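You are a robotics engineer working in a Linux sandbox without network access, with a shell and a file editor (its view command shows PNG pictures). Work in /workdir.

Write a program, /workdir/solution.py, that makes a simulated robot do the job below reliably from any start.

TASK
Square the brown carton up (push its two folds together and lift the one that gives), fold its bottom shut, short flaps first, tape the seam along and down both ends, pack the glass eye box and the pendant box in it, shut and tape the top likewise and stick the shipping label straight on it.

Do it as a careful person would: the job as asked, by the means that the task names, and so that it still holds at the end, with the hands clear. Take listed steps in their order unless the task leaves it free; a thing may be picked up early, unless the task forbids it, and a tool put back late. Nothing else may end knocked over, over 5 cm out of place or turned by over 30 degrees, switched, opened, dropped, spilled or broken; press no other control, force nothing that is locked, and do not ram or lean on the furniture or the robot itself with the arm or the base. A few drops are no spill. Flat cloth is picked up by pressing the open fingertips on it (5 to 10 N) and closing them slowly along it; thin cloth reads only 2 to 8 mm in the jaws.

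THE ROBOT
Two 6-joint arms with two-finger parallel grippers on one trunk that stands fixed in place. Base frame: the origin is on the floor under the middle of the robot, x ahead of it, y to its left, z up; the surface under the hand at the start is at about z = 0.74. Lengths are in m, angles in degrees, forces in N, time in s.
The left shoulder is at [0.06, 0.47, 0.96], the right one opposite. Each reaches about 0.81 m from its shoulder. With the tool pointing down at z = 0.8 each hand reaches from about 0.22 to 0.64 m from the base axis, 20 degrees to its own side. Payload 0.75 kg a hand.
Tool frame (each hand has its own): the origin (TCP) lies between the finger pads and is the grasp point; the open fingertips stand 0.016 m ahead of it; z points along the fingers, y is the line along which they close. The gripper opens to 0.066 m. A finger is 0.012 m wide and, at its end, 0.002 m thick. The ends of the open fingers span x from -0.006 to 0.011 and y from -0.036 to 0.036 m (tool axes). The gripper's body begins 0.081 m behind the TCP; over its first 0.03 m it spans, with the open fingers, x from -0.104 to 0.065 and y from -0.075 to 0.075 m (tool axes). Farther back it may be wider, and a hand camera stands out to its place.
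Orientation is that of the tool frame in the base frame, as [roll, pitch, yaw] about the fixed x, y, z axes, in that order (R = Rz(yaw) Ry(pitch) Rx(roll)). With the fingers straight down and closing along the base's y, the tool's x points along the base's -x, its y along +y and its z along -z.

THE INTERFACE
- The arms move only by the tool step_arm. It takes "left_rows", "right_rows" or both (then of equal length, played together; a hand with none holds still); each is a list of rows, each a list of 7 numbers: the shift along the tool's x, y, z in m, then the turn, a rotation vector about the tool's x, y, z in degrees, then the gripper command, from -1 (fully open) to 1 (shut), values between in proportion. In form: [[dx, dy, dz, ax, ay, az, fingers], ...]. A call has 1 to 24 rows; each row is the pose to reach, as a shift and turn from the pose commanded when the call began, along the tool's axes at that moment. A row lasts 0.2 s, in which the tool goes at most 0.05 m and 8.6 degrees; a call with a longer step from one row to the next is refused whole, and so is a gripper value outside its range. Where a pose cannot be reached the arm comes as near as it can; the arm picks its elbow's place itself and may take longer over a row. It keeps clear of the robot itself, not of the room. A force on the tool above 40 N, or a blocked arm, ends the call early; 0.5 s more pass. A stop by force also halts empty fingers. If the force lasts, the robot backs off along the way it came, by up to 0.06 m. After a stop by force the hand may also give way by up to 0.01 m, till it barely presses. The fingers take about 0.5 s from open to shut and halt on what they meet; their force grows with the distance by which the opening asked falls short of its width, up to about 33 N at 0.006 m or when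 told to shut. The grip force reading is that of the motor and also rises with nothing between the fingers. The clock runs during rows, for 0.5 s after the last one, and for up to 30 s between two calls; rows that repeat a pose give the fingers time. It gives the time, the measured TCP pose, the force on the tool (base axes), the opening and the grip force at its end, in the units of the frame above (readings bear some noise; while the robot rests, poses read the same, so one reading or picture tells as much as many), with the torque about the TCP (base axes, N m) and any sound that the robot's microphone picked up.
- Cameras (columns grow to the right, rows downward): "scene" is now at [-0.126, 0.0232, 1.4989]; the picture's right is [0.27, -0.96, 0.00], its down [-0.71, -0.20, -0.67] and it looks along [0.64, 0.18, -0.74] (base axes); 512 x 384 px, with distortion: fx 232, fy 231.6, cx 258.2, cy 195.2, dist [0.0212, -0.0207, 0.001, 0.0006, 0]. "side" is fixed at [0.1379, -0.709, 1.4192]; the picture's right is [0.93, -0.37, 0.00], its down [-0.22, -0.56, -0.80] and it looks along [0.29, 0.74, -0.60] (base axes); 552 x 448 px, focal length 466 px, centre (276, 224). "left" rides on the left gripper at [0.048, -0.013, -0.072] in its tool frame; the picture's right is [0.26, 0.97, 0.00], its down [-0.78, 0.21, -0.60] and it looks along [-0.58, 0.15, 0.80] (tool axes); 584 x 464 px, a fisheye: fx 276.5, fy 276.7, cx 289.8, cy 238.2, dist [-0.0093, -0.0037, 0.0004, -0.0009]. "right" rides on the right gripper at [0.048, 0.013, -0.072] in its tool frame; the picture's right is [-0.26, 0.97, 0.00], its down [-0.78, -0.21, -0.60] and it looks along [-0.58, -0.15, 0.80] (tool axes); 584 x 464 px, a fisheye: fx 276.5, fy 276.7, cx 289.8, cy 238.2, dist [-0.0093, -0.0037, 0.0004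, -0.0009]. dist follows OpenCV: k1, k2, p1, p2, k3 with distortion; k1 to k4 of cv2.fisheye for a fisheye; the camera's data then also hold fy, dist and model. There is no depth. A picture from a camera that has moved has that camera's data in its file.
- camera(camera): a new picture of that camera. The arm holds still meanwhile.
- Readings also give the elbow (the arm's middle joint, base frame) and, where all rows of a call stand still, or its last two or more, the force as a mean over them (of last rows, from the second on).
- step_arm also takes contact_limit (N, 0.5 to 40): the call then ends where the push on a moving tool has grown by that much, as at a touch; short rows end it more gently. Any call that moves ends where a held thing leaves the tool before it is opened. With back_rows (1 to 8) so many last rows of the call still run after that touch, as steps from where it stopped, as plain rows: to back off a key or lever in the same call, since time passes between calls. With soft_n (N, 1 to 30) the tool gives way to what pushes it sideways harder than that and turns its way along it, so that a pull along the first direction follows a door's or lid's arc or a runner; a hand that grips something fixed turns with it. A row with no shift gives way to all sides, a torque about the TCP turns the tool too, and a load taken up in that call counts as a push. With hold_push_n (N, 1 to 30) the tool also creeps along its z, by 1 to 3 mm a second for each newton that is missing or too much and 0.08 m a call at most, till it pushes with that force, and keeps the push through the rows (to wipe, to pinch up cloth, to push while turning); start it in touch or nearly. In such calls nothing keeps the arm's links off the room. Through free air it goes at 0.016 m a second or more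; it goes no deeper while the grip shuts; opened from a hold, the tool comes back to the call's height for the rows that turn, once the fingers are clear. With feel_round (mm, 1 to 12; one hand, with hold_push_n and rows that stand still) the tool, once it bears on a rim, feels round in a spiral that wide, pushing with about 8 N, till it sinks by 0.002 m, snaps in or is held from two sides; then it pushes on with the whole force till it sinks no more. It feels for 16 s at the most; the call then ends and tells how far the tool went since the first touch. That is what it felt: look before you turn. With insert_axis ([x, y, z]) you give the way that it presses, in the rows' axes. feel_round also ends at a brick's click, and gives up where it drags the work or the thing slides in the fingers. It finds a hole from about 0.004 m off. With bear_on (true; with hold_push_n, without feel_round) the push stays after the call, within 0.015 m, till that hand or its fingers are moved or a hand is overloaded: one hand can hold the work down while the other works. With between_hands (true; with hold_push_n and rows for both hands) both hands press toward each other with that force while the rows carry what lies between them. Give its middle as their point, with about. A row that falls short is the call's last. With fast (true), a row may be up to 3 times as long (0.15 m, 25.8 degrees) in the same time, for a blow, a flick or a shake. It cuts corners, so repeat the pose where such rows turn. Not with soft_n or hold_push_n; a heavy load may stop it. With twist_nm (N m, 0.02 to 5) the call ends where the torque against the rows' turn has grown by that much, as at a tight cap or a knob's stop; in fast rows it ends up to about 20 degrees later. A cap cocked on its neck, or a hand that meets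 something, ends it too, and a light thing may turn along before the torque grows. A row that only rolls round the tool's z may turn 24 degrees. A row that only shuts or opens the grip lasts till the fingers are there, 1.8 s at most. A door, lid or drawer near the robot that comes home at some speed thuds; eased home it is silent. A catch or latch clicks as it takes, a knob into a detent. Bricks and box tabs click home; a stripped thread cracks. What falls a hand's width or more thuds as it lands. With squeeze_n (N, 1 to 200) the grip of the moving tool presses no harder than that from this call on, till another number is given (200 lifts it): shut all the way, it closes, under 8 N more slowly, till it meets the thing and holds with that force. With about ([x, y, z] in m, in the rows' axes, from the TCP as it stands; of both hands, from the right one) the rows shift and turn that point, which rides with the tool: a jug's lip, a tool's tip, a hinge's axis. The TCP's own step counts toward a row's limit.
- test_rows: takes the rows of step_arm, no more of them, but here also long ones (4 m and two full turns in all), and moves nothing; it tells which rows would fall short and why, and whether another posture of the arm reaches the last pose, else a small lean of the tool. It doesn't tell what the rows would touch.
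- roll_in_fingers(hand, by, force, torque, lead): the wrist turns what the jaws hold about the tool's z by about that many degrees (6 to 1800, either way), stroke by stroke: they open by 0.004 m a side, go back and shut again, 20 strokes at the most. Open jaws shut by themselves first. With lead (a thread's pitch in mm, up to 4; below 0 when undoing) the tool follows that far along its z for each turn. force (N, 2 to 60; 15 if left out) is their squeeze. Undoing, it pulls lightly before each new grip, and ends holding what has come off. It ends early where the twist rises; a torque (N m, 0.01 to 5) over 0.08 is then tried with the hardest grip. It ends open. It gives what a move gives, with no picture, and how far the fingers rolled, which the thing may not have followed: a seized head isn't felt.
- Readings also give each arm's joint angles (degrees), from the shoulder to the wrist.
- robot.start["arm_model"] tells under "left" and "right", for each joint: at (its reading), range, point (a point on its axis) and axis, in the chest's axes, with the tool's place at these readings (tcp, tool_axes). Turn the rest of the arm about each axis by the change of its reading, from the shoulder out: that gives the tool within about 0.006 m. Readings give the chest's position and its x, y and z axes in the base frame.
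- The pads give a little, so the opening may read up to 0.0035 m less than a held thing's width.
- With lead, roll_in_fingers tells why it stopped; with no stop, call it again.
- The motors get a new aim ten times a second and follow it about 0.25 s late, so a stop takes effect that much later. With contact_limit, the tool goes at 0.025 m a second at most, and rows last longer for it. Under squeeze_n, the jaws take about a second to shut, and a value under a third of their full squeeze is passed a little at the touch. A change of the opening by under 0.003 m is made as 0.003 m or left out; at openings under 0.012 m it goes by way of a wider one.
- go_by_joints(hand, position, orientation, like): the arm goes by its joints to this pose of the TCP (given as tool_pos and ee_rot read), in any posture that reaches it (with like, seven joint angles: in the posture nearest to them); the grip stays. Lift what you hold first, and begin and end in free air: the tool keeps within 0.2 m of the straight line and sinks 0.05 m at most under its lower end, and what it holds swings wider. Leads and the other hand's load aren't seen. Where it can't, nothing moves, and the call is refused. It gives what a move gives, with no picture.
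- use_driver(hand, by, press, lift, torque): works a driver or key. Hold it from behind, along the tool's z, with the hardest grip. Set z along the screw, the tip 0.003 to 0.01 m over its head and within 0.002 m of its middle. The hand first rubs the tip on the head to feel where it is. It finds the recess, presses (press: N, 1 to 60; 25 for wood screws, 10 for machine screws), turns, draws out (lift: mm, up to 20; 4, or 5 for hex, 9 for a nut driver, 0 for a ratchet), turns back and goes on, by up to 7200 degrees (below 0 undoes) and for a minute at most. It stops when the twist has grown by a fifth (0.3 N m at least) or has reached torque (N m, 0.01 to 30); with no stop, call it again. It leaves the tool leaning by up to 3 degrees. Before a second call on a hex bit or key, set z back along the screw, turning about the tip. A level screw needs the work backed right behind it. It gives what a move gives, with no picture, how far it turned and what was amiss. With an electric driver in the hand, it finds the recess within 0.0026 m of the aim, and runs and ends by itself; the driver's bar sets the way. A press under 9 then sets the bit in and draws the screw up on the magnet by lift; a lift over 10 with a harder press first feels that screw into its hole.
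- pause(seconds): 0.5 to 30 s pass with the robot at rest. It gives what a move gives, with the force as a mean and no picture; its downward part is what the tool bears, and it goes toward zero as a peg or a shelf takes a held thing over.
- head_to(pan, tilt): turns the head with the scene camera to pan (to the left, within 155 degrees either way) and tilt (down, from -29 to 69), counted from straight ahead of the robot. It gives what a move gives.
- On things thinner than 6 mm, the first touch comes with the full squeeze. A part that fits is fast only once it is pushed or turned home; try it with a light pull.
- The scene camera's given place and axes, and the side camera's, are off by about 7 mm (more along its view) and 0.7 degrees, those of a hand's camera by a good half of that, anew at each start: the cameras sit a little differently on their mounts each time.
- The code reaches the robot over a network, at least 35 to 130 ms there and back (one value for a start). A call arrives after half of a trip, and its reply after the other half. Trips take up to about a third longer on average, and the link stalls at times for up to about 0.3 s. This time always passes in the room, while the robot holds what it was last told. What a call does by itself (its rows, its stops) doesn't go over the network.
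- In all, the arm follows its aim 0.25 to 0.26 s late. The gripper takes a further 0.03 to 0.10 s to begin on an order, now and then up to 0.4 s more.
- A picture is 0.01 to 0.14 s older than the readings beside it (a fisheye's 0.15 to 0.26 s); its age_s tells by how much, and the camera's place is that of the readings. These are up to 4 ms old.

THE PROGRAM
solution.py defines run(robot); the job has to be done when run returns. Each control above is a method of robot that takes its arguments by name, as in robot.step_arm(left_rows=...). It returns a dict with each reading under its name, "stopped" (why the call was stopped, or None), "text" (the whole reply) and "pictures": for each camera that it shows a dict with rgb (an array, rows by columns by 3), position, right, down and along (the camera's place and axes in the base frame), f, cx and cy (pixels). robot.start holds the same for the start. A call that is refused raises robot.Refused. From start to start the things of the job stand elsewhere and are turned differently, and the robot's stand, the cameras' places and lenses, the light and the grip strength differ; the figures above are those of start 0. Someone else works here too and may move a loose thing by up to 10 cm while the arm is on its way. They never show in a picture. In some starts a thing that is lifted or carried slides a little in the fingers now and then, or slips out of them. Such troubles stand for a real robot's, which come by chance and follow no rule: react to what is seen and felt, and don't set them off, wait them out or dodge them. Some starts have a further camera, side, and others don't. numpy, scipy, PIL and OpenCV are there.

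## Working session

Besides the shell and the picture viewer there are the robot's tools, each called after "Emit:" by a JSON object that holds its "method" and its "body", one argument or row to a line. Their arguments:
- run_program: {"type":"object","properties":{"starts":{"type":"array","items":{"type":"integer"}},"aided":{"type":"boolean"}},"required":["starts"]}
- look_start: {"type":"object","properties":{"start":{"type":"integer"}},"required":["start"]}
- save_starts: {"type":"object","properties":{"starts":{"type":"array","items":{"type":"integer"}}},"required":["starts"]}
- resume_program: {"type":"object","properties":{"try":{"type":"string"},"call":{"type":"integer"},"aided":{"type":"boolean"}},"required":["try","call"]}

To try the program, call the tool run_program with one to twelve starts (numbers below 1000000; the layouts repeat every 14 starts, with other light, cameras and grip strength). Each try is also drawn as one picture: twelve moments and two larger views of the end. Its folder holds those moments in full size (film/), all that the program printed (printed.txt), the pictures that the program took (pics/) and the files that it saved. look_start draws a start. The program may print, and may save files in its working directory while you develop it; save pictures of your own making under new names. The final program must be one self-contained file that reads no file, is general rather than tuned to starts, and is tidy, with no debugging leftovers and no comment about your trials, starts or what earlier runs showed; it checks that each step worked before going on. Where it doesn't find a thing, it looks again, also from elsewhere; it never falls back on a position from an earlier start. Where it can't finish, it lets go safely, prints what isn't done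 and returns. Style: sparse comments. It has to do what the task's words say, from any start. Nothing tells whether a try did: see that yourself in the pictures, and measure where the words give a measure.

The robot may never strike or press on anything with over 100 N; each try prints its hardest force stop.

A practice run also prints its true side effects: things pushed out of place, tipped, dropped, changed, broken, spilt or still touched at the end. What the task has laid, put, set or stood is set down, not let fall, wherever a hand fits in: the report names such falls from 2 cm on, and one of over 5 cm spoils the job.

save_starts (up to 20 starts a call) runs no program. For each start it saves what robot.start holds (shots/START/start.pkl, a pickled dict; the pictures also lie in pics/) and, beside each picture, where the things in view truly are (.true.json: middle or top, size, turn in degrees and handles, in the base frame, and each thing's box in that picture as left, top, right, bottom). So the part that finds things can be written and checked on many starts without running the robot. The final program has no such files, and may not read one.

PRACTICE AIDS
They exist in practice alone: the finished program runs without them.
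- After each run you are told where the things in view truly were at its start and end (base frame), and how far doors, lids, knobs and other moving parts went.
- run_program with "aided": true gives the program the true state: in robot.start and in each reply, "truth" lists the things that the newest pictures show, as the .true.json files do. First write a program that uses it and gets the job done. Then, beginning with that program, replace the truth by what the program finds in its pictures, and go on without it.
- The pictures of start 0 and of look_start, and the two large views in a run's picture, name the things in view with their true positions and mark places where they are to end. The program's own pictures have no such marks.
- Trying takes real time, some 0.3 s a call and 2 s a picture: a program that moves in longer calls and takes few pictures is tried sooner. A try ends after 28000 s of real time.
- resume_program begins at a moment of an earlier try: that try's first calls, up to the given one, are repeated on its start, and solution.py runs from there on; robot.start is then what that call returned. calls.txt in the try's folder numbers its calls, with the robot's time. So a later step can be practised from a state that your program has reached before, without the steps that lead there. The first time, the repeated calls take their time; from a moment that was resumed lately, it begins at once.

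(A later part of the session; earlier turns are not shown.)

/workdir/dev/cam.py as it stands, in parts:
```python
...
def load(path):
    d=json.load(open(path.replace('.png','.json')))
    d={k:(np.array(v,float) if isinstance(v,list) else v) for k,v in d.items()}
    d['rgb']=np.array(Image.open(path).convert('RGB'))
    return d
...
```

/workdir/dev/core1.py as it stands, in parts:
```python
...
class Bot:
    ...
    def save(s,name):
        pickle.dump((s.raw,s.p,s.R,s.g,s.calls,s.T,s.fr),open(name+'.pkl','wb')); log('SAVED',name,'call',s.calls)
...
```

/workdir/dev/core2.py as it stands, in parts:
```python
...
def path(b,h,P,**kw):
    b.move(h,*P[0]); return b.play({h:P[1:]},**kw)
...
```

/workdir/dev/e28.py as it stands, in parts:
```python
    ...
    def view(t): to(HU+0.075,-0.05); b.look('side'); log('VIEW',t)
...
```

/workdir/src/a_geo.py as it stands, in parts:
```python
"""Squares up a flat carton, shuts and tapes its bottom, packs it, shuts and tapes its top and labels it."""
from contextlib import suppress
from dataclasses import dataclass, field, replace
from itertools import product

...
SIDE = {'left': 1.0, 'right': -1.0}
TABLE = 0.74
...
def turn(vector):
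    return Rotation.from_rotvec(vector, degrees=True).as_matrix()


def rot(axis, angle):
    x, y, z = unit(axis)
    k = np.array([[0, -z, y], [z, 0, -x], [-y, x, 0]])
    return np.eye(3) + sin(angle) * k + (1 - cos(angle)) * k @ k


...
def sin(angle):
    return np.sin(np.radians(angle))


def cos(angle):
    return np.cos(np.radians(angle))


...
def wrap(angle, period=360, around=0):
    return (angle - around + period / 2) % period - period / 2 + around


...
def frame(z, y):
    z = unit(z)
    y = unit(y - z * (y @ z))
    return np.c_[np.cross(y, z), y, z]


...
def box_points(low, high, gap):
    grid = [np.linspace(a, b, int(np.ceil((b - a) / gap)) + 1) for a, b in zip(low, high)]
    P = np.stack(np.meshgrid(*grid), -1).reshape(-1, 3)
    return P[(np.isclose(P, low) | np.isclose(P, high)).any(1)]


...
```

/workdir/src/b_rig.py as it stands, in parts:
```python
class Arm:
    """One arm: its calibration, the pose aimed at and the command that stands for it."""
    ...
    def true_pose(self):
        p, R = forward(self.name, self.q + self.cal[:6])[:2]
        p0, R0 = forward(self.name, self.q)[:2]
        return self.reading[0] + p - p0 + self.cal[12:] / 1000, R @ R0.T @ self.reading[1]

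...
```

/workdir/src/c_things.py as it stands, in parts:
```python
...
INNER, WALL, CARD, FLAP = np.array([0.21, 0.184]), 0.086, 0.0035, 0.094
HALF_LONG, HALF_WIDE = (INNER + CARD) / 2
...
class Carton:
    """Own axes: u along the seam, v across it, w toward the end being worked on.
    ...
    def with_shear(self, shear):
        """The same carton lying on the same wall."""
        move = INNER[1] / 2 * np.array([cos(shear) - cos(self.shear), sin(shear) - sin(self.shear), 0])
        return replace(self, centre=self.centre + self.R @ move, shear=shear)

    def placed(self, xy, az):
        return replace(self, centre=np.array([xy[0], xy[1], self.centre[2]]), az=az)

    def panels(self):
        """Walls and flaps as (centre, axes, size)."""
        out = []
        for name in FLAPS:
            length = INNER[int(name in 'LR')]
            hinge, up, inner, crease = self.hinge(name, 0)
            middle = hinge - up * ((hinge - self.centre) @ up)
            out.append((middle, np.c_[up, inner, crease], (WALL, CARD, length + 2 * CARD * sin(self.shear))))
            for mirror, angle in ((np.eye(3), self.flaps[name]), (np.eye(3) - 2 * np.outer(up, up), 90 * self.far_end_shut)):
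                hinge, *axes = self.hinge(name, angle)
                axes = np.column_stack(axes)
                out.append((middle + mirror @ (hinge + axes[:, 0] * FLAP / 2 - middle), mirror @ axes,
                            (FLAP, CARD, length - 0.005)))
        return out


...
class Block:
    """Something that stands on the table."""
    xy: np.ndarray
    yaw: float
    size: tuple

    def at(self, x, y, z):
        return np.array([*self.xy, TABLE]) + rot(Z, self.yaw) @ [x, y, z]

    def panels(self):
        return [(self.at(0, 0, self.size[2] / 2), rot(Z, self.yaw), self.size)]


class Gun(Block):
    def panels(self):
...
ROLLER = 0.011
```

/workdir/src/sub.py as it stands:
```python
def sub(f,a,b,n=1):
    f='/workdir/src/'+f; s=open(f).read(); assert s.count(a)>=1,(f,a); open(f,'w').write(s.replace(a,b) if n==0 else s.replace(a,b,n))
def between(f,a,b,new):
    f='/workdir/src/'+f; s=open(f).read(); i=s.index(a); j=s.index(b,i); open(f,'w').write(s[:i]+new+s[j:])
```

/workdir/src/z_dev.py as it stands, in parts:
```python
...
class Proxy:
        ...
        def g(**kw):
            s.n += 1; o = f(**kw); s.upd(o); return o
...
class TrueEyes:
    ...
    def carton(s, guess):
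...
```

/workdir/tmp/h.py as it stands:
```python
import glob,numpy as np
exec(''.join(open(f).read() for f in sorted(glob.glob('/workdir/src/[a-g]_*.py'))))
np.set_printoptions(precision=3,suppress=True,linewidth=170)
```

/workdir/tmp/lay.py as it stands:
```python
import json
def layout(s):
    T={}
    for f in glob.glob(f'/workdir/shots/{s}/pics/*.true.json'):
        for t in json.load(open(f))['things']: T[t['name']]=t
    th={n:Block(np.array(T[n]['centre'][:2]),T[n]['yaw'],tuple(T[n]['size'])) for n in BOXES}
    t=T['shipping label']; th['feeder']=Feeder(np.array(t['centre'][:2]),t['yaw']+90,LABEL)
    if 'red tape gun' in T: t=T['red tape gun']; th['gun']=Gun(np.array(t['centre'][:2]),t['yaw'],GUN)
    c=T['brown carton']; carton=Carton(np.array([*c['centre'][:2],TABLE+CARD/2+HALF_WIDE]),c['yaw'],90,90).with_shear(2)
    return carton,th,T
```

View /workdir/tmp/m.png

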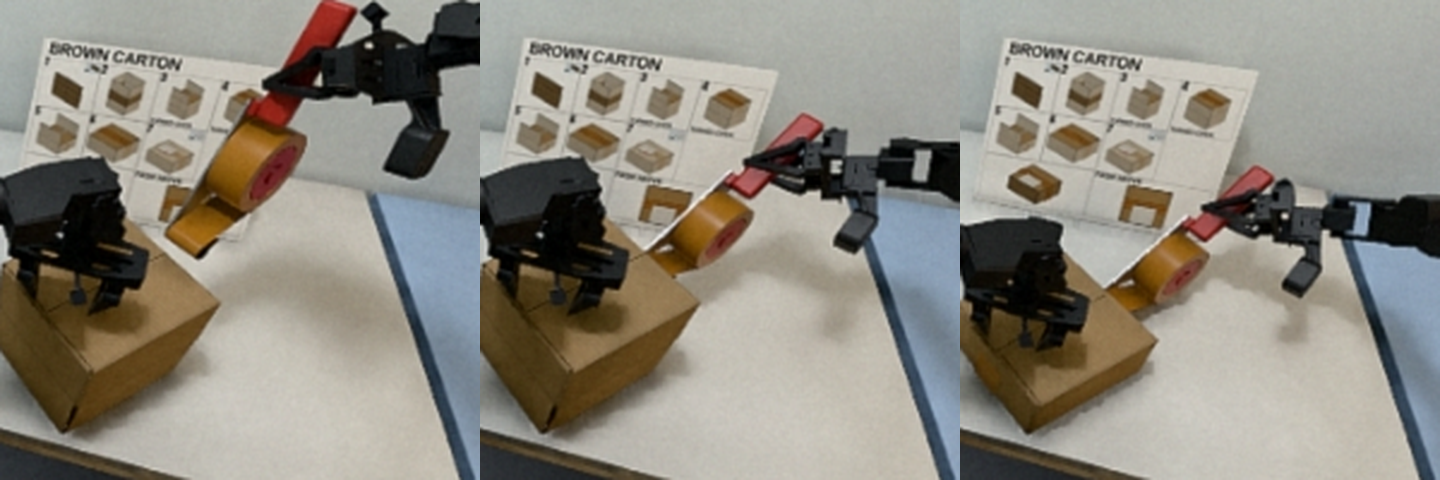

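```bash
cd /workdir/src; cat > d_eyes.py <<'E'


# ---------------------------------------------------------------- pictures

# Ranges of hue, saturation and value once the table is white.
COLOURS = dict(card=((20, 52), (0.3, 1), (0.14, 9)), tape=((18, 44), (0.7, 1), (0.2, 9)), red=((-22, 15), (0.42, 1), (0.2, 9)),
               teal=((150, 215), (0.3, 1), (0.2, 9)), purple=((245, 320), (0.3, 1), (0.16, 9)),
               dark=((-30, 330), (0, 1), (0, 0.36)), white=((-30, 330), (0, 0.2), (0.6, 9)))
CORNERS = np.array(list(product((-0.5, 0.5), repeat=3)))


def has_colour(rgb, name):
    hsv = cv2.cvtColor(np.nan_to_num(rgb).reshape(1, -1, 3).astype(np.float32), cv2.COLOR_RGB2HSV).reshape(rgb.shape)
    hsv[..., 0] = wrap(hsv[..., 0], around=150)
    low, high = np.transpose(COLOURS[name])
    return ((hsv >= low) & (hsv <= high)).all(-1)


def is_background(rgb, name):
    """Neither of that colour nor so dark that it may be an arm in front of it."""
    return ~has_colour(rgb, name) & (rgb.max(-1) > 0.33)


def stack(panels):
    return [np.array(column, float) for column in zip(*panels)]


def meets(origin, directions, panels):
    """Which of these rays meet one of the boxes."""
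    centres, axes, sizes = stack(panels)
    start, way = np.einsum('bi,bij->bj', origin - centres, axes), np.einsum('ni,bij->nbj', directions, axes) + 1e-12
    a, b = (-sizes / 2 - start) / way, (sizes / 2 - start) / way
    return (np.minimum(a, b).max(-1).clip(0) < np.maximum(a, b).min(-1)).any(1)


@dataclass
class Outline:
    """Points on the edges of a model's boxes, and the lines of sight along which the picture has them."""
    colour: str
    box: np.ndarray
    point: np.ndarray
    axis: np.ndarray
    sight: np.ndarray
    expected: int

    def gaps(self, view, parts):
        """In pixels."""
        centres, axes, sizes = (column[self.box] for column in stack(parts[self.colour]))
        normal = np.cross(centres + np.einsum('nij,nj->ni', axes, self.point * sizes) - view.place,
                          axes[np.arange(len(axes)), :, self.axis])
        return view.K[0, 0] * (normal * (self.sight @ view.axes.T)).sum(1) / np.linalg.norm(normal, axis=1)


class View:
    """A picture, balanced so that the table is white, and the camera that took it."""

    def __init__(self, picture, arm=None):
        self.arm = copy(arm)
        self.given = np.array(picture['position']), frame(picture['along'], np.array(picture['down']))
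        self.place, self.axes = self.given
        self.K = np.array([[picture['f'], 0, picture['cx']], [0, picture.get('fy', picture['f']), picture['cy']], [0, 0, 1]])
        self.dist, self.fisheye = np.array(picture.get('dist', np.zeros(5)), float), picture.get('model') == 'fisheye'
        self.rgb = np.array(picture['rgb'], np.float32)
        table = self.read(self.pixels(box_points((0.3, -0.45, TABLE), (0.7, 0.45, TABLE), 0.01)))
        level = table.min(1)
        self.rgb /= np.maximum(np.median(table[level >= 0.8 * np.percentile(level, 99)], 0), 20)

    def correct(self, cal):
        """Places the camera by a calibration: its own turn and shift, or all of its arm's."""
        place, axes = self.given
        if self.arm:
            self.arm.cal = cal
            (p0, R0), (p, R) = self.arm.reading, self.arm.true_pose()
            place, axes, cal = p + R @ R0.T @ (place - p0), R @ R0.T @ axes, cal[6:12]
        self.place, self.axes = place + axes @ cal[3:] / 1000, axes @ turn(cal[:3])

    def pixels(self, P):
        q = (np.reshape(P, (-1, 3)) - self.place) @ self.axes
        flat = q[:, :2] / np.maximum(q[:, 2:], 1e-6)
        if self.fisheye:
            uv = cv2.fisheye.distortPoints(flat[None], self.K, self.dist)[0]
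        else:
            uv = cv2.projectPoints(np.c_[flat, np.ones(len(q))], np.zeros(3), np.zeros(3), self.K, self.dist)[0][:, 0]
        return np.where(np.linalg.norm(flat, axis=1, keepdims=True) < 1.5, uv, -99).reshape(*np.shape(P)[:-1], 2)

    def sights(self, uv):
        """Lines of sight in the camera's own axes."""
        flat = (cv2.fisheye if self.fisheye else cv2).undistortPoints(np.array([uv], float), self.K, self.dist).reshape(-1, 2)
        return np.c_[flat, np.ones(len(flat))] / np.sqrt(1 + (flat ** 2).sum(1, keepdims=True))

    def read(self, uv):
        """Colours between the pixels; black outside the picture."""
        return np.stack([ndimage.map_coordinates(layer, [uv[..., 1], uv[..., 0]], order=1)
                         for layer in np.moveaxis(self.rgb, 2, 0)], -1)

    def search(self, thing, reach, turns, cell=0.004):
        """Slides and turns a thing on the table to where its silhouette covers most of its colours."""
        corners = np.vstack([c + CORNERS * size @ axes.T for c, axes, size in thing.panels()])
        middle, steps = corners.mean(0), int(reach / cell)
        half = int(min(1.5 * np.linalg.norm(corners - middle, axis=1).max(), 0.4) / cell)
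        grid = np.mgrid[-half - steps:half + steps + 1, -half - steps:half + steps + 1, :1][..., 0].T * cell
        rgb = self.read(self.pixels(middle + grid))
        maps = {c: has_colour(rgb, c).astype(np.float32) - is_background(rgb, c) for c in thing.parts()}
        distance = np.linalg.norm(grid[half:-half, half:-half], axis=-1)
        results = []
        for angle in turns:
            score, area = 0, 0
            for colour, panels in thing.moved((0, 0), angle).parts().items():
                shape = np.zeros((2 * half + 1,) * 2, np.uint8)
                for centre, axes, size in panels:
                    rays = centre + CORNERS * size @ axes.T - self.place
                    flat = self.place + rays * (middle[2] - self.place[2]) / np.minimum(rays[:, 2:], -0.01) - middle
                    cv2.fillConvexPoly(shape, cv2.convexHull(np.int32(16 * (flat[:, :2] / cell + half))), 1, shift=4)
                rim = cv2.dilate(shape, None, iterations=3) - shape
                score = score + cv2.matchTemplate(maps[colour], np.float32(shape) - np.float32(rim) / 2, cv2.TM_CCORR)
                area += shape.sum()
            score = score / area - 0.4 * distance - 0.0004 * abs(angle)
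            row, column = np.unravel_index(score.argmax(), score.shape)
            results.append((score.max(), (column - steps) * cell, (row - steps) * cell, angle))
        score, dx, dy, angle = max(results)
        return thing.moved((dx, dy), angle), score

    def outline(self, colour, panels, reach):
        """Looks for each piece of the model's silhouette within `reach` pixels."""
        centres, axes, sizes = stack(panels)
        pixel = np.linalg.norm(centres.mean(0) - self.place) / self.K[0, 0]
        edges = [(b, axis, *np.insert(corner, axis, (i + 0.5) / n - 0.5))
                 for b in range(len(panels)) for axis in range(3) for corner in CORNERS[:4, 1:]
                 for n in [int(sizes[b, axis] / max(2 * pixel, 0.003) + 0.5)] for i in range(n)]
        (box, axis), point = np.int32(edges)[:, :2].T, np.array(edges)[:, 2:]
        P, D = centres[box] + np.einsum('nij,nj->ni', axes[box], point * sizes[box]), axes[box, :, axis]
        N = np.cross(P - self.place, D)
        N /= np.linalg.norm(N, axis=1, keepdims=True)
        N *= np.sign((N * (P - centres[box])).sum(1, keepdims=True))
        free = ~np.any([meets(self.place, P + N * pixel * k - self.place, panels) for k in (0.1, 1.5, 3)], 0)
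        box, axis, point, P, D, N = (a[free] for a in (box, axis, point, P, D, N))
        uv = self.pixels(P)
        normal = (self.pixels(P + 0.001 * D) - uv) @ [[0, 1], [-1, 0]]
        normal *= np.sign((normal * (self.pixels(P + 0.001 * N) - uv)).sum(1, keepdims=True))
        normal /= np.linalg.norm(normal, axis=1, keepdims=True) + 1e-9
        along = np.arange(-reach - 2, reach + 2.1, 0.5)
        rgb = self.read(uv[:, None] + along[:, None] * normal[:, None])
        step = np.linalg.norm(rgb[:, 2:] - rgb[:, :-2], axis=-1)
        before, strength, after = step[:, 2:-4], step[:, 3:-3], step[:, 4:-2]
        valid = has_colour(rgb[:, :-8], colour) & is_background(rgb[:, 8:], colour) & (strength > np.maximum(before, after))
        merit = valid * strength / (1 + (along[4:-4] / reach) ** 2)
        rows = np.flatnonzero(merit.max(1) > 0.04)
        before, strength, after = (a[rows, merit[rows].argmax(1)] for a in (before, strength, after))
        offset = along[4:-4][merit[rows].argmax(1)] + 0.25 * (after - before) / (2 * strength - before - after)
        sight = self.sights(np.vstack([uv[rows] + offset[:, None] * normal[rows], [0, 0]]))[:-1]
        return Outline(colour, box[rows], point[rows], axis[rows], sight, len(P))

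    def fit(self, model, spread, reaches=(7, 4, 2)):
        """Fits model(x), which may also move the camera, with x near zero by `spread`; returns it and its outlines."""
        x = np.zeros(len(spread))
        for reach in reaches:
            outlines = [self.outline(colour, panels, reach) for colour, panels in model(x * spread).parts().items()]

            def misfit(x):
                parts = model(x * spread).parts()
                gaps = np.concatenate([outline.gaps(self, parts) for outline in outlines])
                return np.r_[soften(gaps, reach / 4) / 1.5, x]

            x = least_squares(misfit, x, max_nfev=12, ftol=1e-3).x
        return model(x * spread), outlines


def soften(gaps, scale):
    """Makes gaps far over `scale` count for little."""
    return scale * np.sign(gaps) * np.sqrt(np.log1p((gaps / scale) ** 2))
E
python3 - <<'E'
from sub import *
sub('a_geo.py',"from contextlib import suppress\n","from contextlib import suppress\nfrom copy import copy\n")
sub('c_things.py',"""    def panels(self):
        \"\"\"Walls and flaps""","""    def moved(self, by, angle):
        return self.placed(self.centre[:2] + by, self.az + angle)

    def parts(self):
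        return dict(card=self.panels())

    def panels(self):
        \"\"\"Walls and flaps""")
sub('c_things.py',"""    size: tuple

""","""    size: tuple
    colour: str = None

    def moved(self, by, angle):
        return replace(self, xy=self.xy + by, yaw=self.yaw + angle)

    def parts(self):
        return {self.colour: self.panels()}

""")
E
cat > ../tmp/v.py <<'E'
exec(open('/workdir/tmp/h.py').read())
import pickle,json,time
from PIL import Image
exec(open('/workdir/tmp/lay.py').read())
def overlay(view,parts,outs=(),box=None,k=3,bal=True):
    im=np.uint8(np.clip(view.rgb*200,0,255)); 
    allP=np.vstack([c+CORNERS*s@np.array(a).T for ps in parts.values() for c,a,s in ps]); uv=view.pixels(allP); uv=uv[uv[:,0]>-50]
    if box is None: box=[int(max(0,uv[:,0].min()-15)),int(max(0,uv[:,1].min()-15)),int(uv[:,0].max()+15),int(uv[:,1].max()+15)]
    im=im[box[1]:box[3],box[0]:box[2]]; k=min(k,k*160/max(im.shape[:2])); im=cv2.resize(im,None,fx=k,fy=k,interpolation=cv2.INTER_CUBIC)
    to=lambda p:tuple(np.int32((p-box[:2]+0.5)*k))
    for o in outs:
        C,A,S=(c[o.box] for c in stack(parts[o.colour])); P=C+np.einsum('nij,nj->ni',A,o.point*S)
        if len(P):
          for p,q in zip(view.pixels(P),view.pixels(view.place+o.sight@view.axes.T)): cv2.circle(im,to(q),1,(0,255,0),-1); cv2.circle(im,to(p),0,(255,0,255),-1)
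    return im
def sheet(ims,cols,out='/workdir/tmp/m.png'):
    w=max(i.shape[1] for i in ims); h=max(i.shape[0] for i in ims); o=Image.new('RGB',(w*cols,h*((len(ims)+cols-1)//cols)))
    for i,m in enumerate(ims): o.paste(Image.fromarray(m),(w*(i%cols),h*(i//cols)))
    o.save(out)
E
cat > ../tmp/t1.py <<'E'
exec(open('/workdir/tmp/v.py').read())
ims=[]
for s in range(14):
    o=pickle.load(open(f'/workdir/shots/{s}/start.pkl','rb')); v=View(o['pictures']['scene']); true,th,T=layout(s); t0=time.time()
    c=Carton(np.array([0.41,0.0,TABLE+CARD/2+HALF_WIDE]),-90,90,90).with_shear(2)
    c,sc=v.search(c,0.2,np.arange(-30,31,6)); c,sc=v.search(c,0.04,np.arange(-6,7,2))
    def model(x): v.correct(x[3:]); return c.moved(x[:2],x[2])
    f,outs=v.fit(model,np.r_[0.02,0.02,5,[0.5]*3,[5]*3]); g=outs[0].gaps(v,f.parts())
    print(s,f'{sc:.2f}',(c.centre-true.centre)[:2]*1000,round(c.az-true.az),'|',(f.centre-true.centre)[:2]*1000,round(f.az-true.az,1),len(g),outs[0].expected,g.std().round(2),round(time.time()-t0,1))
    ims.append(overlay(v,f.parts(),outs,k=2))
sheet(ims,5)
E
python3 ../tmp/t1.py
```

```text
0 0.99 [ 2. -8.] 0 | [-9.329 -5.263] -0.5 232 245 0.28 0.6
1 0.99 [-7.209  0.944] 0 | [-9.332  2.584] -0.2 173 183 0.28 0.5
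2 0.85 [ 2.791 -5.056] -2 | [ 7.288 -5.112] -1.1 113 176 0.19 0.5
3 0.97 [-4.243 -4.731] -2 | [-0.685 -3.031] -0.6 246 250 0.25 0.5
4 1.03 [ 13.205 -18.685] -1 | [ -0.901 -11.819] -0.6 151 182 0.36 0.5
5 1.03 [ -0.118 -10.018] -1 | [-8.159 -8.571] -0.8 174 193 0.28 0.6
6 0.99 [-0.966 -5.397] 0 | [-1.17  -3.055] -0.8 240 259 0.23 0.5
7 1.05 [ 2. 12.] 0 | [-11.307  13.647] -0.3 214 220 0.37 0.5
8 0.94 [-22.   8.] 2 | [-12.87    7.063] 0.6 194 194 0.27 0.5
9 0.94 [4. 4.] -2 | [11.311  3.799] -0.3 241 245 0.31 0.5
10 0.95 [-10.395   5.986] 1 | [-2.171  0.352] -0.3 175 176 0.41 0.5
11 0.99 [4. 8.] 0 | [-6.324 13.151] 0.0 227 253 0.25 0.5
12 1.01 [14. -4.] 0 | [12.078 -3.56 ] -0.2 175 176 0.33 0.5
13 0.93 [4. 0.] -2 | [15.214  2.671] -0.2 204 220 0.5 0.6
```

View /workdir/tmp/m.png

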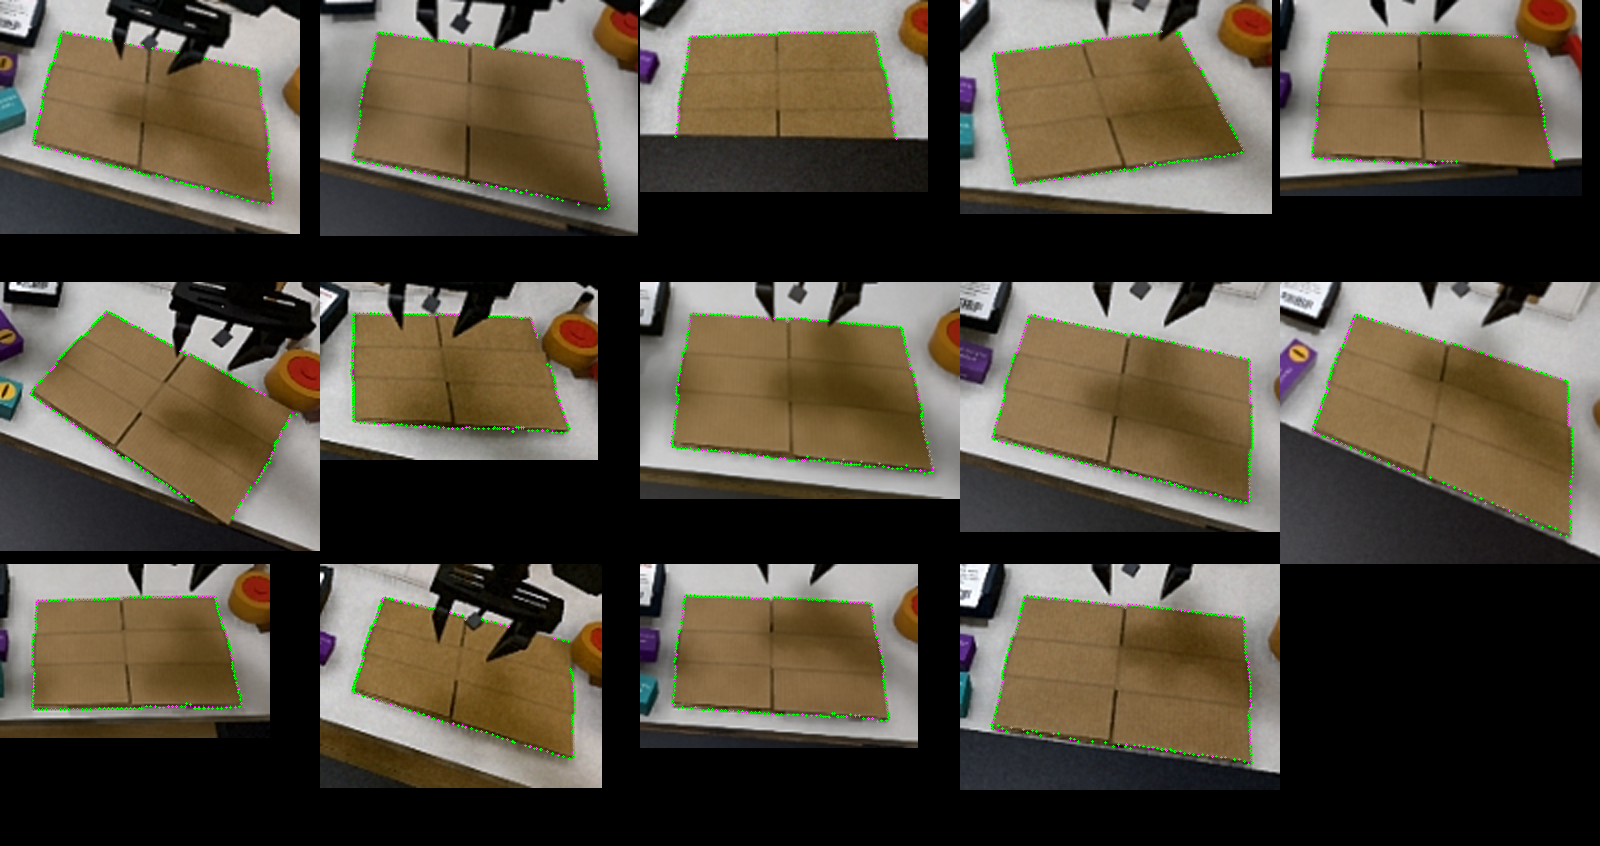

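```bash
cd /workdir/src; cat >> d_eyes.py <<'E'


ARM_SPREAD = np.array([1, 1, 1, 4, 4, 4, 0.4, 0.4, 0.4, 3, 3, 3, 4, 4, 4])
HEAD_SPREAD = np.array([0.5, 0.5, 0.5, 5, 5, 7])


def calibrate(views, carton):
    """Fits both arms, the scene camera and the flat carton to pictures of it."""
    spread = np.r_[ARM_SPREAD, ARM_SPREAD, HEAD_SPREAD, 0.02, 0.02, 3]

    def split(x):
        left, right, scene, pose = np.split(x * spread, [15, 30, 36])
        return dict(left=left, right=right, scene=scene), carton.moved(pose[:2], pose[2])

    def trace(view, first):
        cals, flat = split(x)
        cal = cals[view.name]
        view.correct(cal)
        if first:
            flat = view.search(flat, 0.08, range(-12, 13, 3))[0]

        def model(change):
            view.correct(cal + (np.r_[np.zeros(6), change, 0, 0, 0] if view.arm else change))
            return flat

        return view.fit(model, np.repeat([3, 15], 3) if first else np.repeat([0.5, 3], 3), (24, 12, 6, 3) if first else (6, 3))[1][0]

    def misfit(x):
        cals, flat = split(x)
        parts, out = flat.parts(), [x]
        for view, outline in zip(views, outlines):
            view.correct(cals[view.name])
            out.append(soften(outline.gaps(view, parts), 3) / (8 if view.arm else 1.5))
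        return np.concatenate(out)

    x = np.zeros(len(spread))
    for first in (True, False):
        outlines = [trace(view, first) for view in views]
        x = least_squares(misfit, x, max_nfev=15, ftol=1e-3).x
    return *split(x), outlines
E
python3 - <<'E'
from sub import *
sub('d_eyes.py',"        self.arm = copy(arm)\n","        self.arm, self.name = copy(arm), arm.name if arm else 'scene'\n")
E
cat > ../tmp/t1.py <<'E'
exec(open('/workdir/tmp/v.py').read())
old=pickle.load(open('/workdir/dev/cal.pkl','rb'))
for s in (0,1,3):
    T,data=pickle.load(open(f'/workdir/runs/003_start{s}/cal.pkl','rb')); views=[]
    for d in data:
        a=None
        if d[0]!='scene': a=Arm(d[0]); a.read(d[2])
        views.append(View(d[1],a))
    true=layout(s)[0]
    c=views[0].search(Carton(np.array([0.41,0.0,TABLE+CARD/2+HALF_WIDE]),-90,90,90).with_shear(2),0.2,np.arange(-30,31,6))[0]
    for name,vs in (('all',views),('odd',views[:1]+views[1::2]),('even',views[:1]+views[2::2])):
        t0=time.time(); cals,f,outs=calibrate(vs,c)
        print(s,name,(f.centre-true.centre)[:2]*1000,round(f.az-true.az,2),round(time.time()-t0,1),'scene',cals['scene'])
        for h in SIDE: print('   ',h[0],np.round(cals[h],1))
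        if name=='all':
            for v in vs: v.correct(cals[v.name])
            print('   rms',[f'{np.sqrt((o.gaps(v,f.parts())**2).mean()):.1f}/{len(o.box)}' for v,o in zip(vs,outs)])
            for h in SIDE: print('   old',h[0],np.round(old[s][h],1))
            if s==1: sheet([overlay(v,f.parts(),[o],box=[0,0,584,464],k=1.6) for v,o in list(zip(vs,outs))[1::3]],4)
E
python3 ../tmp/t1.py | cut -c1-330
```

```text
0 all [3.669 0.405] -0.0 36.0 scene [-0.015 -0.343 -0.328  0.798 -1.331 12.646]
    l [-0.6  0.2 -0.7  1.6  0.1 -2.9 -0.1  0.1  0.1  1.2 -0.2 -1.1  0.3  0.9 -2.6]
    r [-0.2  0.  -0.2  1.8 -2.4  4.7 -0.2  0.   0.1 -1.3  0.6  6.2 -3.9 -1.7  1.1]
   rms ['0.3/240', '0.8/356', '0.9/328', '0.5/328', '0.5/322', '0.9/296', '0.7/485', '0.8/319', '0.9/319', '1.0/296', '0.7/331', '0.5/342', '1.2/332', '1.1/370', '0.4/326', '1.0/279', '0.8/494', '0.5/328', '0.5/385', '0.6/351', '0.5/341', '0.4/390', '0.7/345', '0.5/358', '0.4/367', '0.7/476', '0.5/318', '0.8/395', '0.5/353', '0.
   old l [-0.5  0.1 -0.7  1.3  0.2 -2.9 -0.  -0.3  0.   2.7  1.2 -2.3 -4.2 -0.6 -4.6]
   old r [-0.3 -0.7  0.3  1.8 -2.5  4.6  0.1 -0.2  0.  -3.8 -2.9  5.8 -8.6 -1.  -0.1]
0 odd [ 2.922 -0.39 ] -0.15 18.4 scene [-0.011 -0.286 -0.217  0.759 -1.091 12.125]
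    l [-0.5  0.3 -0.8  1.5  0.1 -2.9 -0.1  0.2  0.1  0.8 -0.4 -0.4 -0.1  1.6 -1.9]
    r [-0.2 -0.4  0.1  1.8 -2.4  4.8 -0.1  0.1  0.1 -1.6  0.9  5.1 -3.3 -2.3 -1.5]
0 even [ 4.166 -0.732] 0.18 18.7 scene [-0.041 -0.336 -0.463  1.545 -1.161 12.921]
    l [-0.6  0.2 -0.5  1.6  0.1 -2.9 -0.1  0.1  0.   1.7 -0.5 -0.3  0.5 -0.7 -0.4]
    r [-0.6 -0.  -0.2  1.9 -2.4  4.2 -0.1 -0.1 -0.  -1.1  1.4  4.3 -4.2  0.4 -0.6]
1 all [ 0.439 -4.983] -0.43 31.9 scene [ 0.157  0.313 -0.018  3.725 -0.606  8.604]
    l [-0.5 -0.2  0.   3.2 -1.7 -0.9 -0.5  0.3  0.2 -0.8  2.3 -1.4  0.   0.2  0.1]
    r [ 1.5  0.6 -0.4 -6.   0.  -1.4 -0.3  0.  -0.   1.9  1.3 -1.5 -3.1  1.8 -0. ]
   rms ['0.3/184', '0.5/359', '0.5/298', '0.9/268', '0.8/496', '0.7/348', '1.0/308', '0.9/294', '0.8/344', '1.1/321', '0.8/320', '0.6/338', '1.3/331', '0.6/351', '0.6/299', '0.6/390', '0.8/286', '0.6/324', '0.4/224', '0.6/341', '0.6/329', '0.8/399', '0.6/477', '0.7/350', '0.7/350', '0.6/428', '0.7/370', '0.7/381', '0.6/404', '0.
   old l [-0.7  0.1 -0.2  3.1 -1.7 -0.6 -0.3 -0.5  0.  -0.1 -0.3 -4.8 -2.7  3.9  0.2]
   old r [ 1.6  0.3 -0.7 -6.3  0.2 -1.7  0.1 -0.3 -0.  -0.6  1.2 -1.  -7.1  5.7 -1.6]
1 odd [-0.606 -4.862] -0.35 19.1 scene [ 0.122  0.284 -0.062  3.616 -0.255  7.906]
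    l [-0.4 -0.4  0.2  3.3 -1.8 -0.7 -0.5  0.2  0.2 -0.4  2.7 -1.5  0.4  0.7 -0.7]
    r [ 1.7  0.5 -0.5 -6.   0.1 -1.3 -0.2  0.1  0.   1.6  2.  -1.2 -3.2  1.3 -0.1]
1 even [ 1.173 -5.585] -0.45 17.5 scene [ 0.172  0.342 -0.021  4.023 -0.766  9.097]
    l [-0.5 -0.1 -0.   3.1 -1.8 -1.  -0.5  0.3  0.2 -0.7  2.3 -1.1 -0.3 -0.5  0.8]
    r [ 1.4  0.1  0.1 -5.8 -0.2 -1.8 -0.1 -0.1 -0.2  1.9  1.5 -0.5 -3.   2.7 -0.3]
3 all [-0.99  -1.131] -0.67 32.6 scene [ 0.221 -0.068  0.043 -0.533 -0.255 -1.149]
    l [-0.  -0.2 -0.2  0.8 -0.6 -1.6  0.2  0.1  0.2 -1.8 -0.8 -3.3 -0.9  1.4 -2.3]
    r [-1.1 -0.8  0.4  3.4  0.4  1.7  0.3 -0.1  0.  -2.7  3.6  4.3  0.9 -1.7 -1.4]
   rms ['0.3/249', '0.5/364', '0.4/309', '0.6/303', '0.9/293', '0.7/384', '0.6/365', '0.8/385', '0.4/300', '1.3/328', '0.5/480', '0.8/321', '0.4/278', '0.9/375', '0.5/328', '1.3/318', '0.6/397', '0.8/386', '0.6/371', '0.5/362', '0.7/318', '1.0/362', '0.6/367', '1.1/348', '1.7/360', '0.7/274', '0.4/380', '0.6/355', '0.7/331', '0.
   old l [-0.6  0.2 -0.6  0.7 -0.5 -1.6  0.   0.1  0.   3.4 -1.6 -2.7 -6.2 -0.1 -1.1]
   old r [-0.9 -1.2  0.1  3.4  0.9  1.2 -0.   0.2  0.  -3.6 -5.1 -1.6  2.2 -2.9 -7.8]
3 odd [-1.628 -2.05 ] -0.62 16.0 scene [ 0.198 -0.053  0.001 -0.086  0.031 -1.489]
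    l [-0.1 -0.1 -0.1  1.  -0.7 -1.7  0.2  0.   0.1 -1.  -1.8 -2.7 -0.6  0.4  0.1]
    r [-1.1 -0.7  0.4  3.3  0.5  1.7  0.2 -0.2 -0.1 -2.5  3.8  2.9  0.9 -0.4 -2.5]
3 even [-0.18 -0.33] -0.63 17.6 scene [ 0.24  -0.105  0.025 -0.737 -0.48  -0.692]
    l [-0.  -0.1 -0.3  0.7 -0.5 -1.6  0.2  0.   0.1 -1.1 -0.3 -3.8 -0.8  1.8 -3.5]
    r [-1.1 -0.5  0.1  3.3  0.5  1.7  0.2 -0.1 -0.  -2.2  2.5  4.5  0.6 -2.3 -0.7]
```

View /workdir/tmp/m.png

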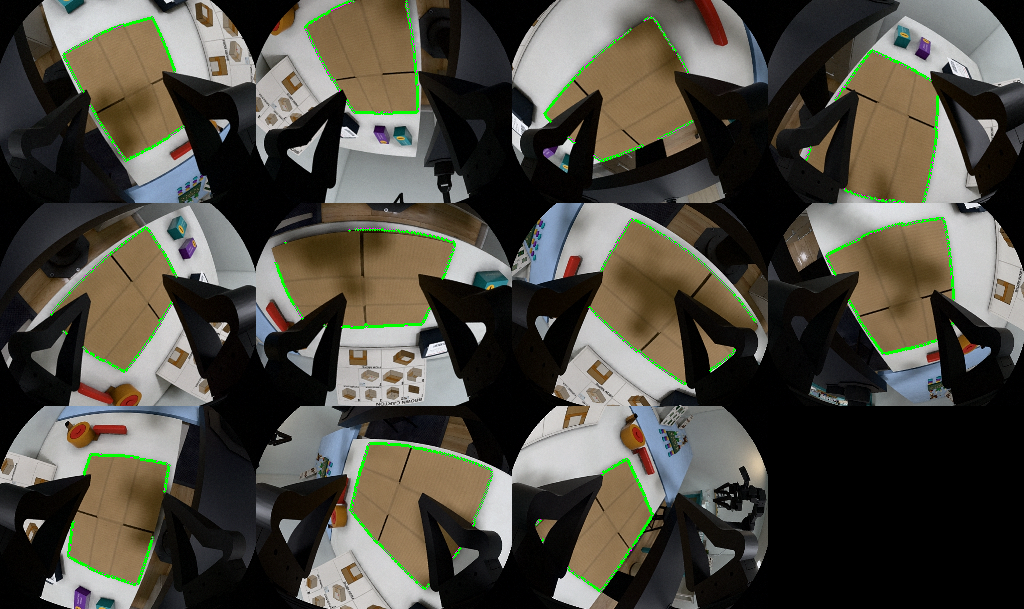

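```bash
cd /workdir; python3 - <<'E'
import pickle,numpy as np,glob
from PIL import Image
ims=[]
for f in ('094_start0/see134.pkl','094_start0/see318.pkl','094_start0/see345.pkl'):
    p,T,info,arms=pickle.load(open('runs/'+f,'rb')); ims.append(Image.fromarray(np.array(p['rgb'])))
ims.append(Image.open('runs/035_start1/pics/142_right.png'))
o=Image.new('RGB',(1168,928))
for i,m in enumerate(ims): o.paste(m,(584*(i%2),464*(i//2)))
o.save('/workdir/tmp/m.png')
print(T['red tape gun'],T['label feeder'],T['shipping label'],sep='\n')
E
```

```text
{'name': 'red tape gun', 'centre': [0.475, -0.421, 0.769], 'size': [0.307, 0.125, 0.058], 'yaw': 9.0, 'tilt': 0, 'foot_top_z': [0.74, 0.798], 'handles': [[0.386, -0.454, 0.769]]}
{'name': 'label feeder', 'centre': [0.536, 0.18, 0.777], 'size': [0.12, 0.118, 0.075], 'yaw': -90.0, 'tilt': 0, 'foot_top_z': [0.74, 0.815]}
{'name': 'shipping label', 'centre': [0.51, 0.18, 0.815], 'size': [0.092, 0.114, 0.0], 'yaw': -90.0, 'tilt': 0, 'foot_top_z': [0.814, 0.816]}
```

View /workdir/tmp/m.png

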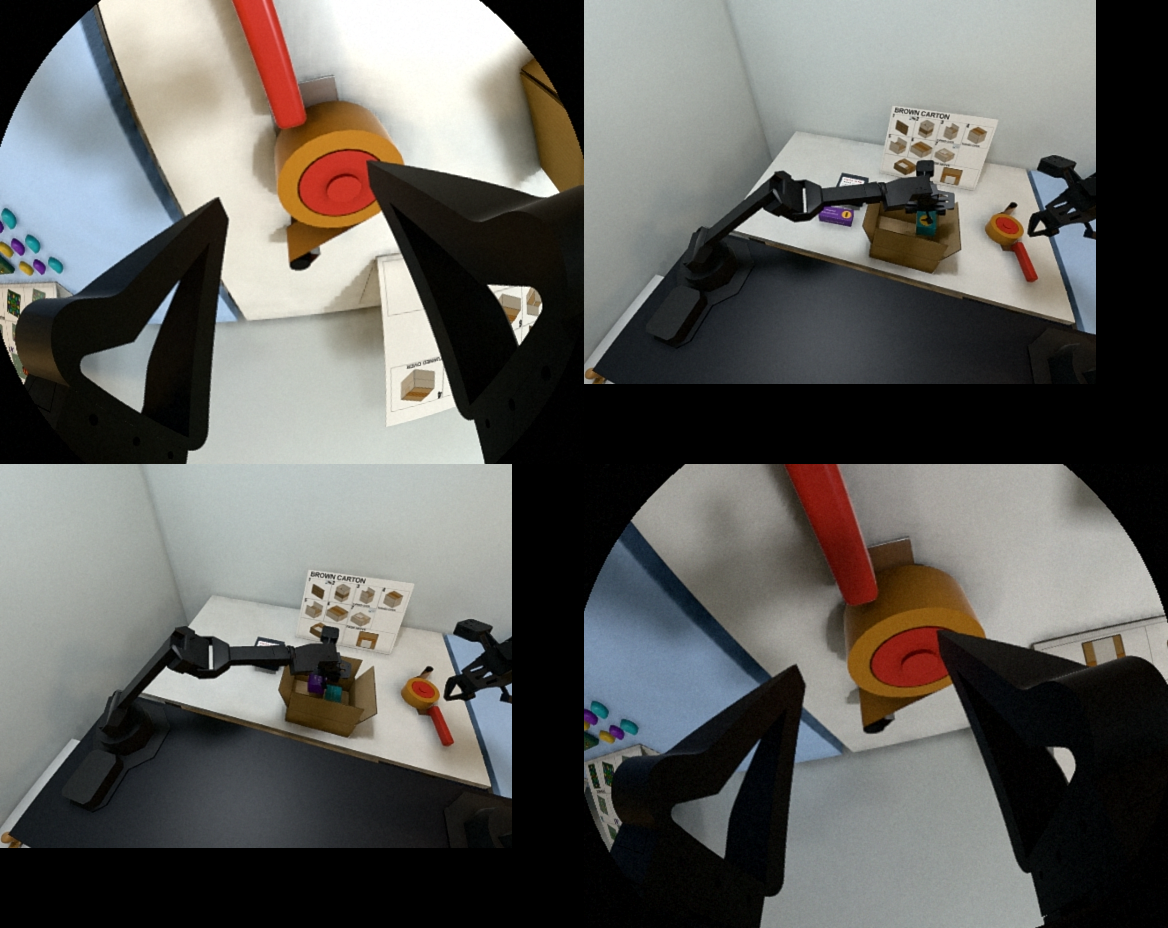

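```bash
cd /workdir/src; python3 - <<'E'
from sub import *
between('c_things.py',"class Gun(Block):","class Feeder",'''def disc(centre, axes, radius, height, count=6):
    """A cylinder made of boxes."""
    size = 2 * radius * cos(90 / count) * 1.008, 2 * radius * sin(90 / count), height
    return [(centre, axes @ rot(Z, 180 * i / count), size) for i in range(count)]


@dataclass
class Gun:
    """Own axes: x from the handle to the roller, z up as it lies on its side."""
    centre: np.ndarray
    R: np.ndarray

    def at(self, x, y, z):
        return self.centre + self.R @ [x, y, z]

    def moved(self, by, angle):
        return Gun(self.centre + [*by, 0], rot(Z, angle) @ self.R)

    def parts(self):
        d = GD
        handle = self.at(*d[0:3]), self.R, d[3:6]
        web = self.at(0.107, -0.011, d[8]), self.R @ rot(Z, -60.4), (0.105, 0.0005, d[10])
        return dict(red=[handle, *disc(self.at(d[6], d[7], d[12] - 0.0005), self.R, d[11], 0.001)],
                    tape=[web, *disc(self.at(d[6], d[7], d[8]), self.R, d[9], d[10]), *disc(self.at(d[13], d[14], d[8]), self.R, ROLLER, d[10], 3)])

    def panels(self):
        return sum(self.parts().values(), [])


''')
E
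cat > ../tmp/t1.py <<'E'
exec(open('/workdir/tmp/v.py').read())
import os
if not os.path.exists('/workdir/tmp/views.pkl'):
  out={}
  for s in (0,1,3):
    T,data=pickle.load(open(f'/workdir/runs/003_start{s}/cal.pkl','rb')); views=[]
    for d in data:
        a=None
        if d[0]!='scene': a=Arm(d[0]); a.read(d[2])
        views.append(View(d[1],a))
    c=views[0].search(Carton(np.array([0.41,0.0,TABLE+CARD/2+HALF_WIDE]),-90,90,90).with_shear(2),0.2,np.arange(-30,31,6))[0]
    out[s]=calibrate(views,c)[0]
  pickle.dump(out,open('/workdir/tmp/views.pkl','wb'))
cals=pickle.load(open('/workdir/tmp/views.pkl','rb'))
GD0=GD=np.array([-92,-14,0,122,22,30,34,8,2,54,48,38,28,142.5,-51.5])/1000
G={0:(0.474,-0.426,10),1:(0.58,-0.384,-1),3:(0.574,-0.44,9)}; items=[]
for s in (0,1,3):
    T,data=pickle.load(open(f'/workdir/runs/003_start{s}/cal.pkl','rb'))
    for d in data[1:]:
        a=Arm(d[0]); a.read(d[2]); v=View(d[1],a); v.correct(cals[s][d[0]]); g=Gun(np.array([*G[s][:2],0.769]),rot(Z,G[s][2]))
        uv=v.pixels(np.array([g.at(-0.15,0,0),g.at(0.15,-0.05,0)]))
        if (np.linalg.norm(uv-[290,238],axis=1)<270).all() and (uv[:,1]>10).all(): items.append([s,v,g,cals[s][d[0]]])
print(len(items))
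for rnd,reach in enumerate((8,4,3)):
    outs=[[v.outline(c,p,reach) for c,p in g.parts().items()] for s,v,g,cal in items]
    base=GD.copy(); n=len(items)
    def setup(x):
        global GD
        GD=base+x[:15]*0.01; gs=[]
        for i,(s,v,g,cal) in enumerate(items):
            k=15+3*(0,1,3).index(s); gs.append(g.moved(x[k:k+2]*0.001,x[k+2]*0.3)); v.correct(cal+np.r_[np.zeros(6),x[24+3*i:27+3*i]*0.25,np.zeros(6)])
        return gs
    def mis(x):
        gs=setup(x); return np.concatenate([x]+[soften(o.gaps(it[1],p),1)/2 for it,g,os_ in zip(items,gs,outs) for p in [g.parts()] for o in os_])
    x=least_squares(mis,np.zeros(24+3*n),max_nfev=6).x; gs=setup(x); print(np.round(GD*1000,1),np.round(x[15:24],1))
sheet([overlay(it[1],g.parts(),o,k=2) for it,g,o in list(zip(items,gs,outs))[::2][:10]],5)
E
time python3 ../tmp/t1.py | cut -c1-330
```

```text
64
[-87.3 -19.9  -0.1 128.8  18.6  29.5  37.    6.1  -0.1  53.4  49.9  38.   25.1 142.3 -57. ] [ 2.6  1.9  0.2 -1.  -2.  -1.4 -1.6  1.   0.7]
[-87.4 -19.8  -0.  128.8  18.1  29.8  36.9   6.4   0.   53.4  50.   38.2  25.2 142.8 -58.2] [ 2.5  1.9  0.2 -1.  -2.1 -1.4 -1.6  0.9  0.5]
[-87.3 -19.8  -0.1 128.8  18.1  29.8  36.8   6.5   0.1  53.4  50.   38.1  25.3 143.3 -58.8] [ 2.4  1.8  0.3 -1.  -2.1 -1.4 -1.5  0.8  0.4]
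real	4m47.345s
user	4m50.889s
sys	0m0.834s
```

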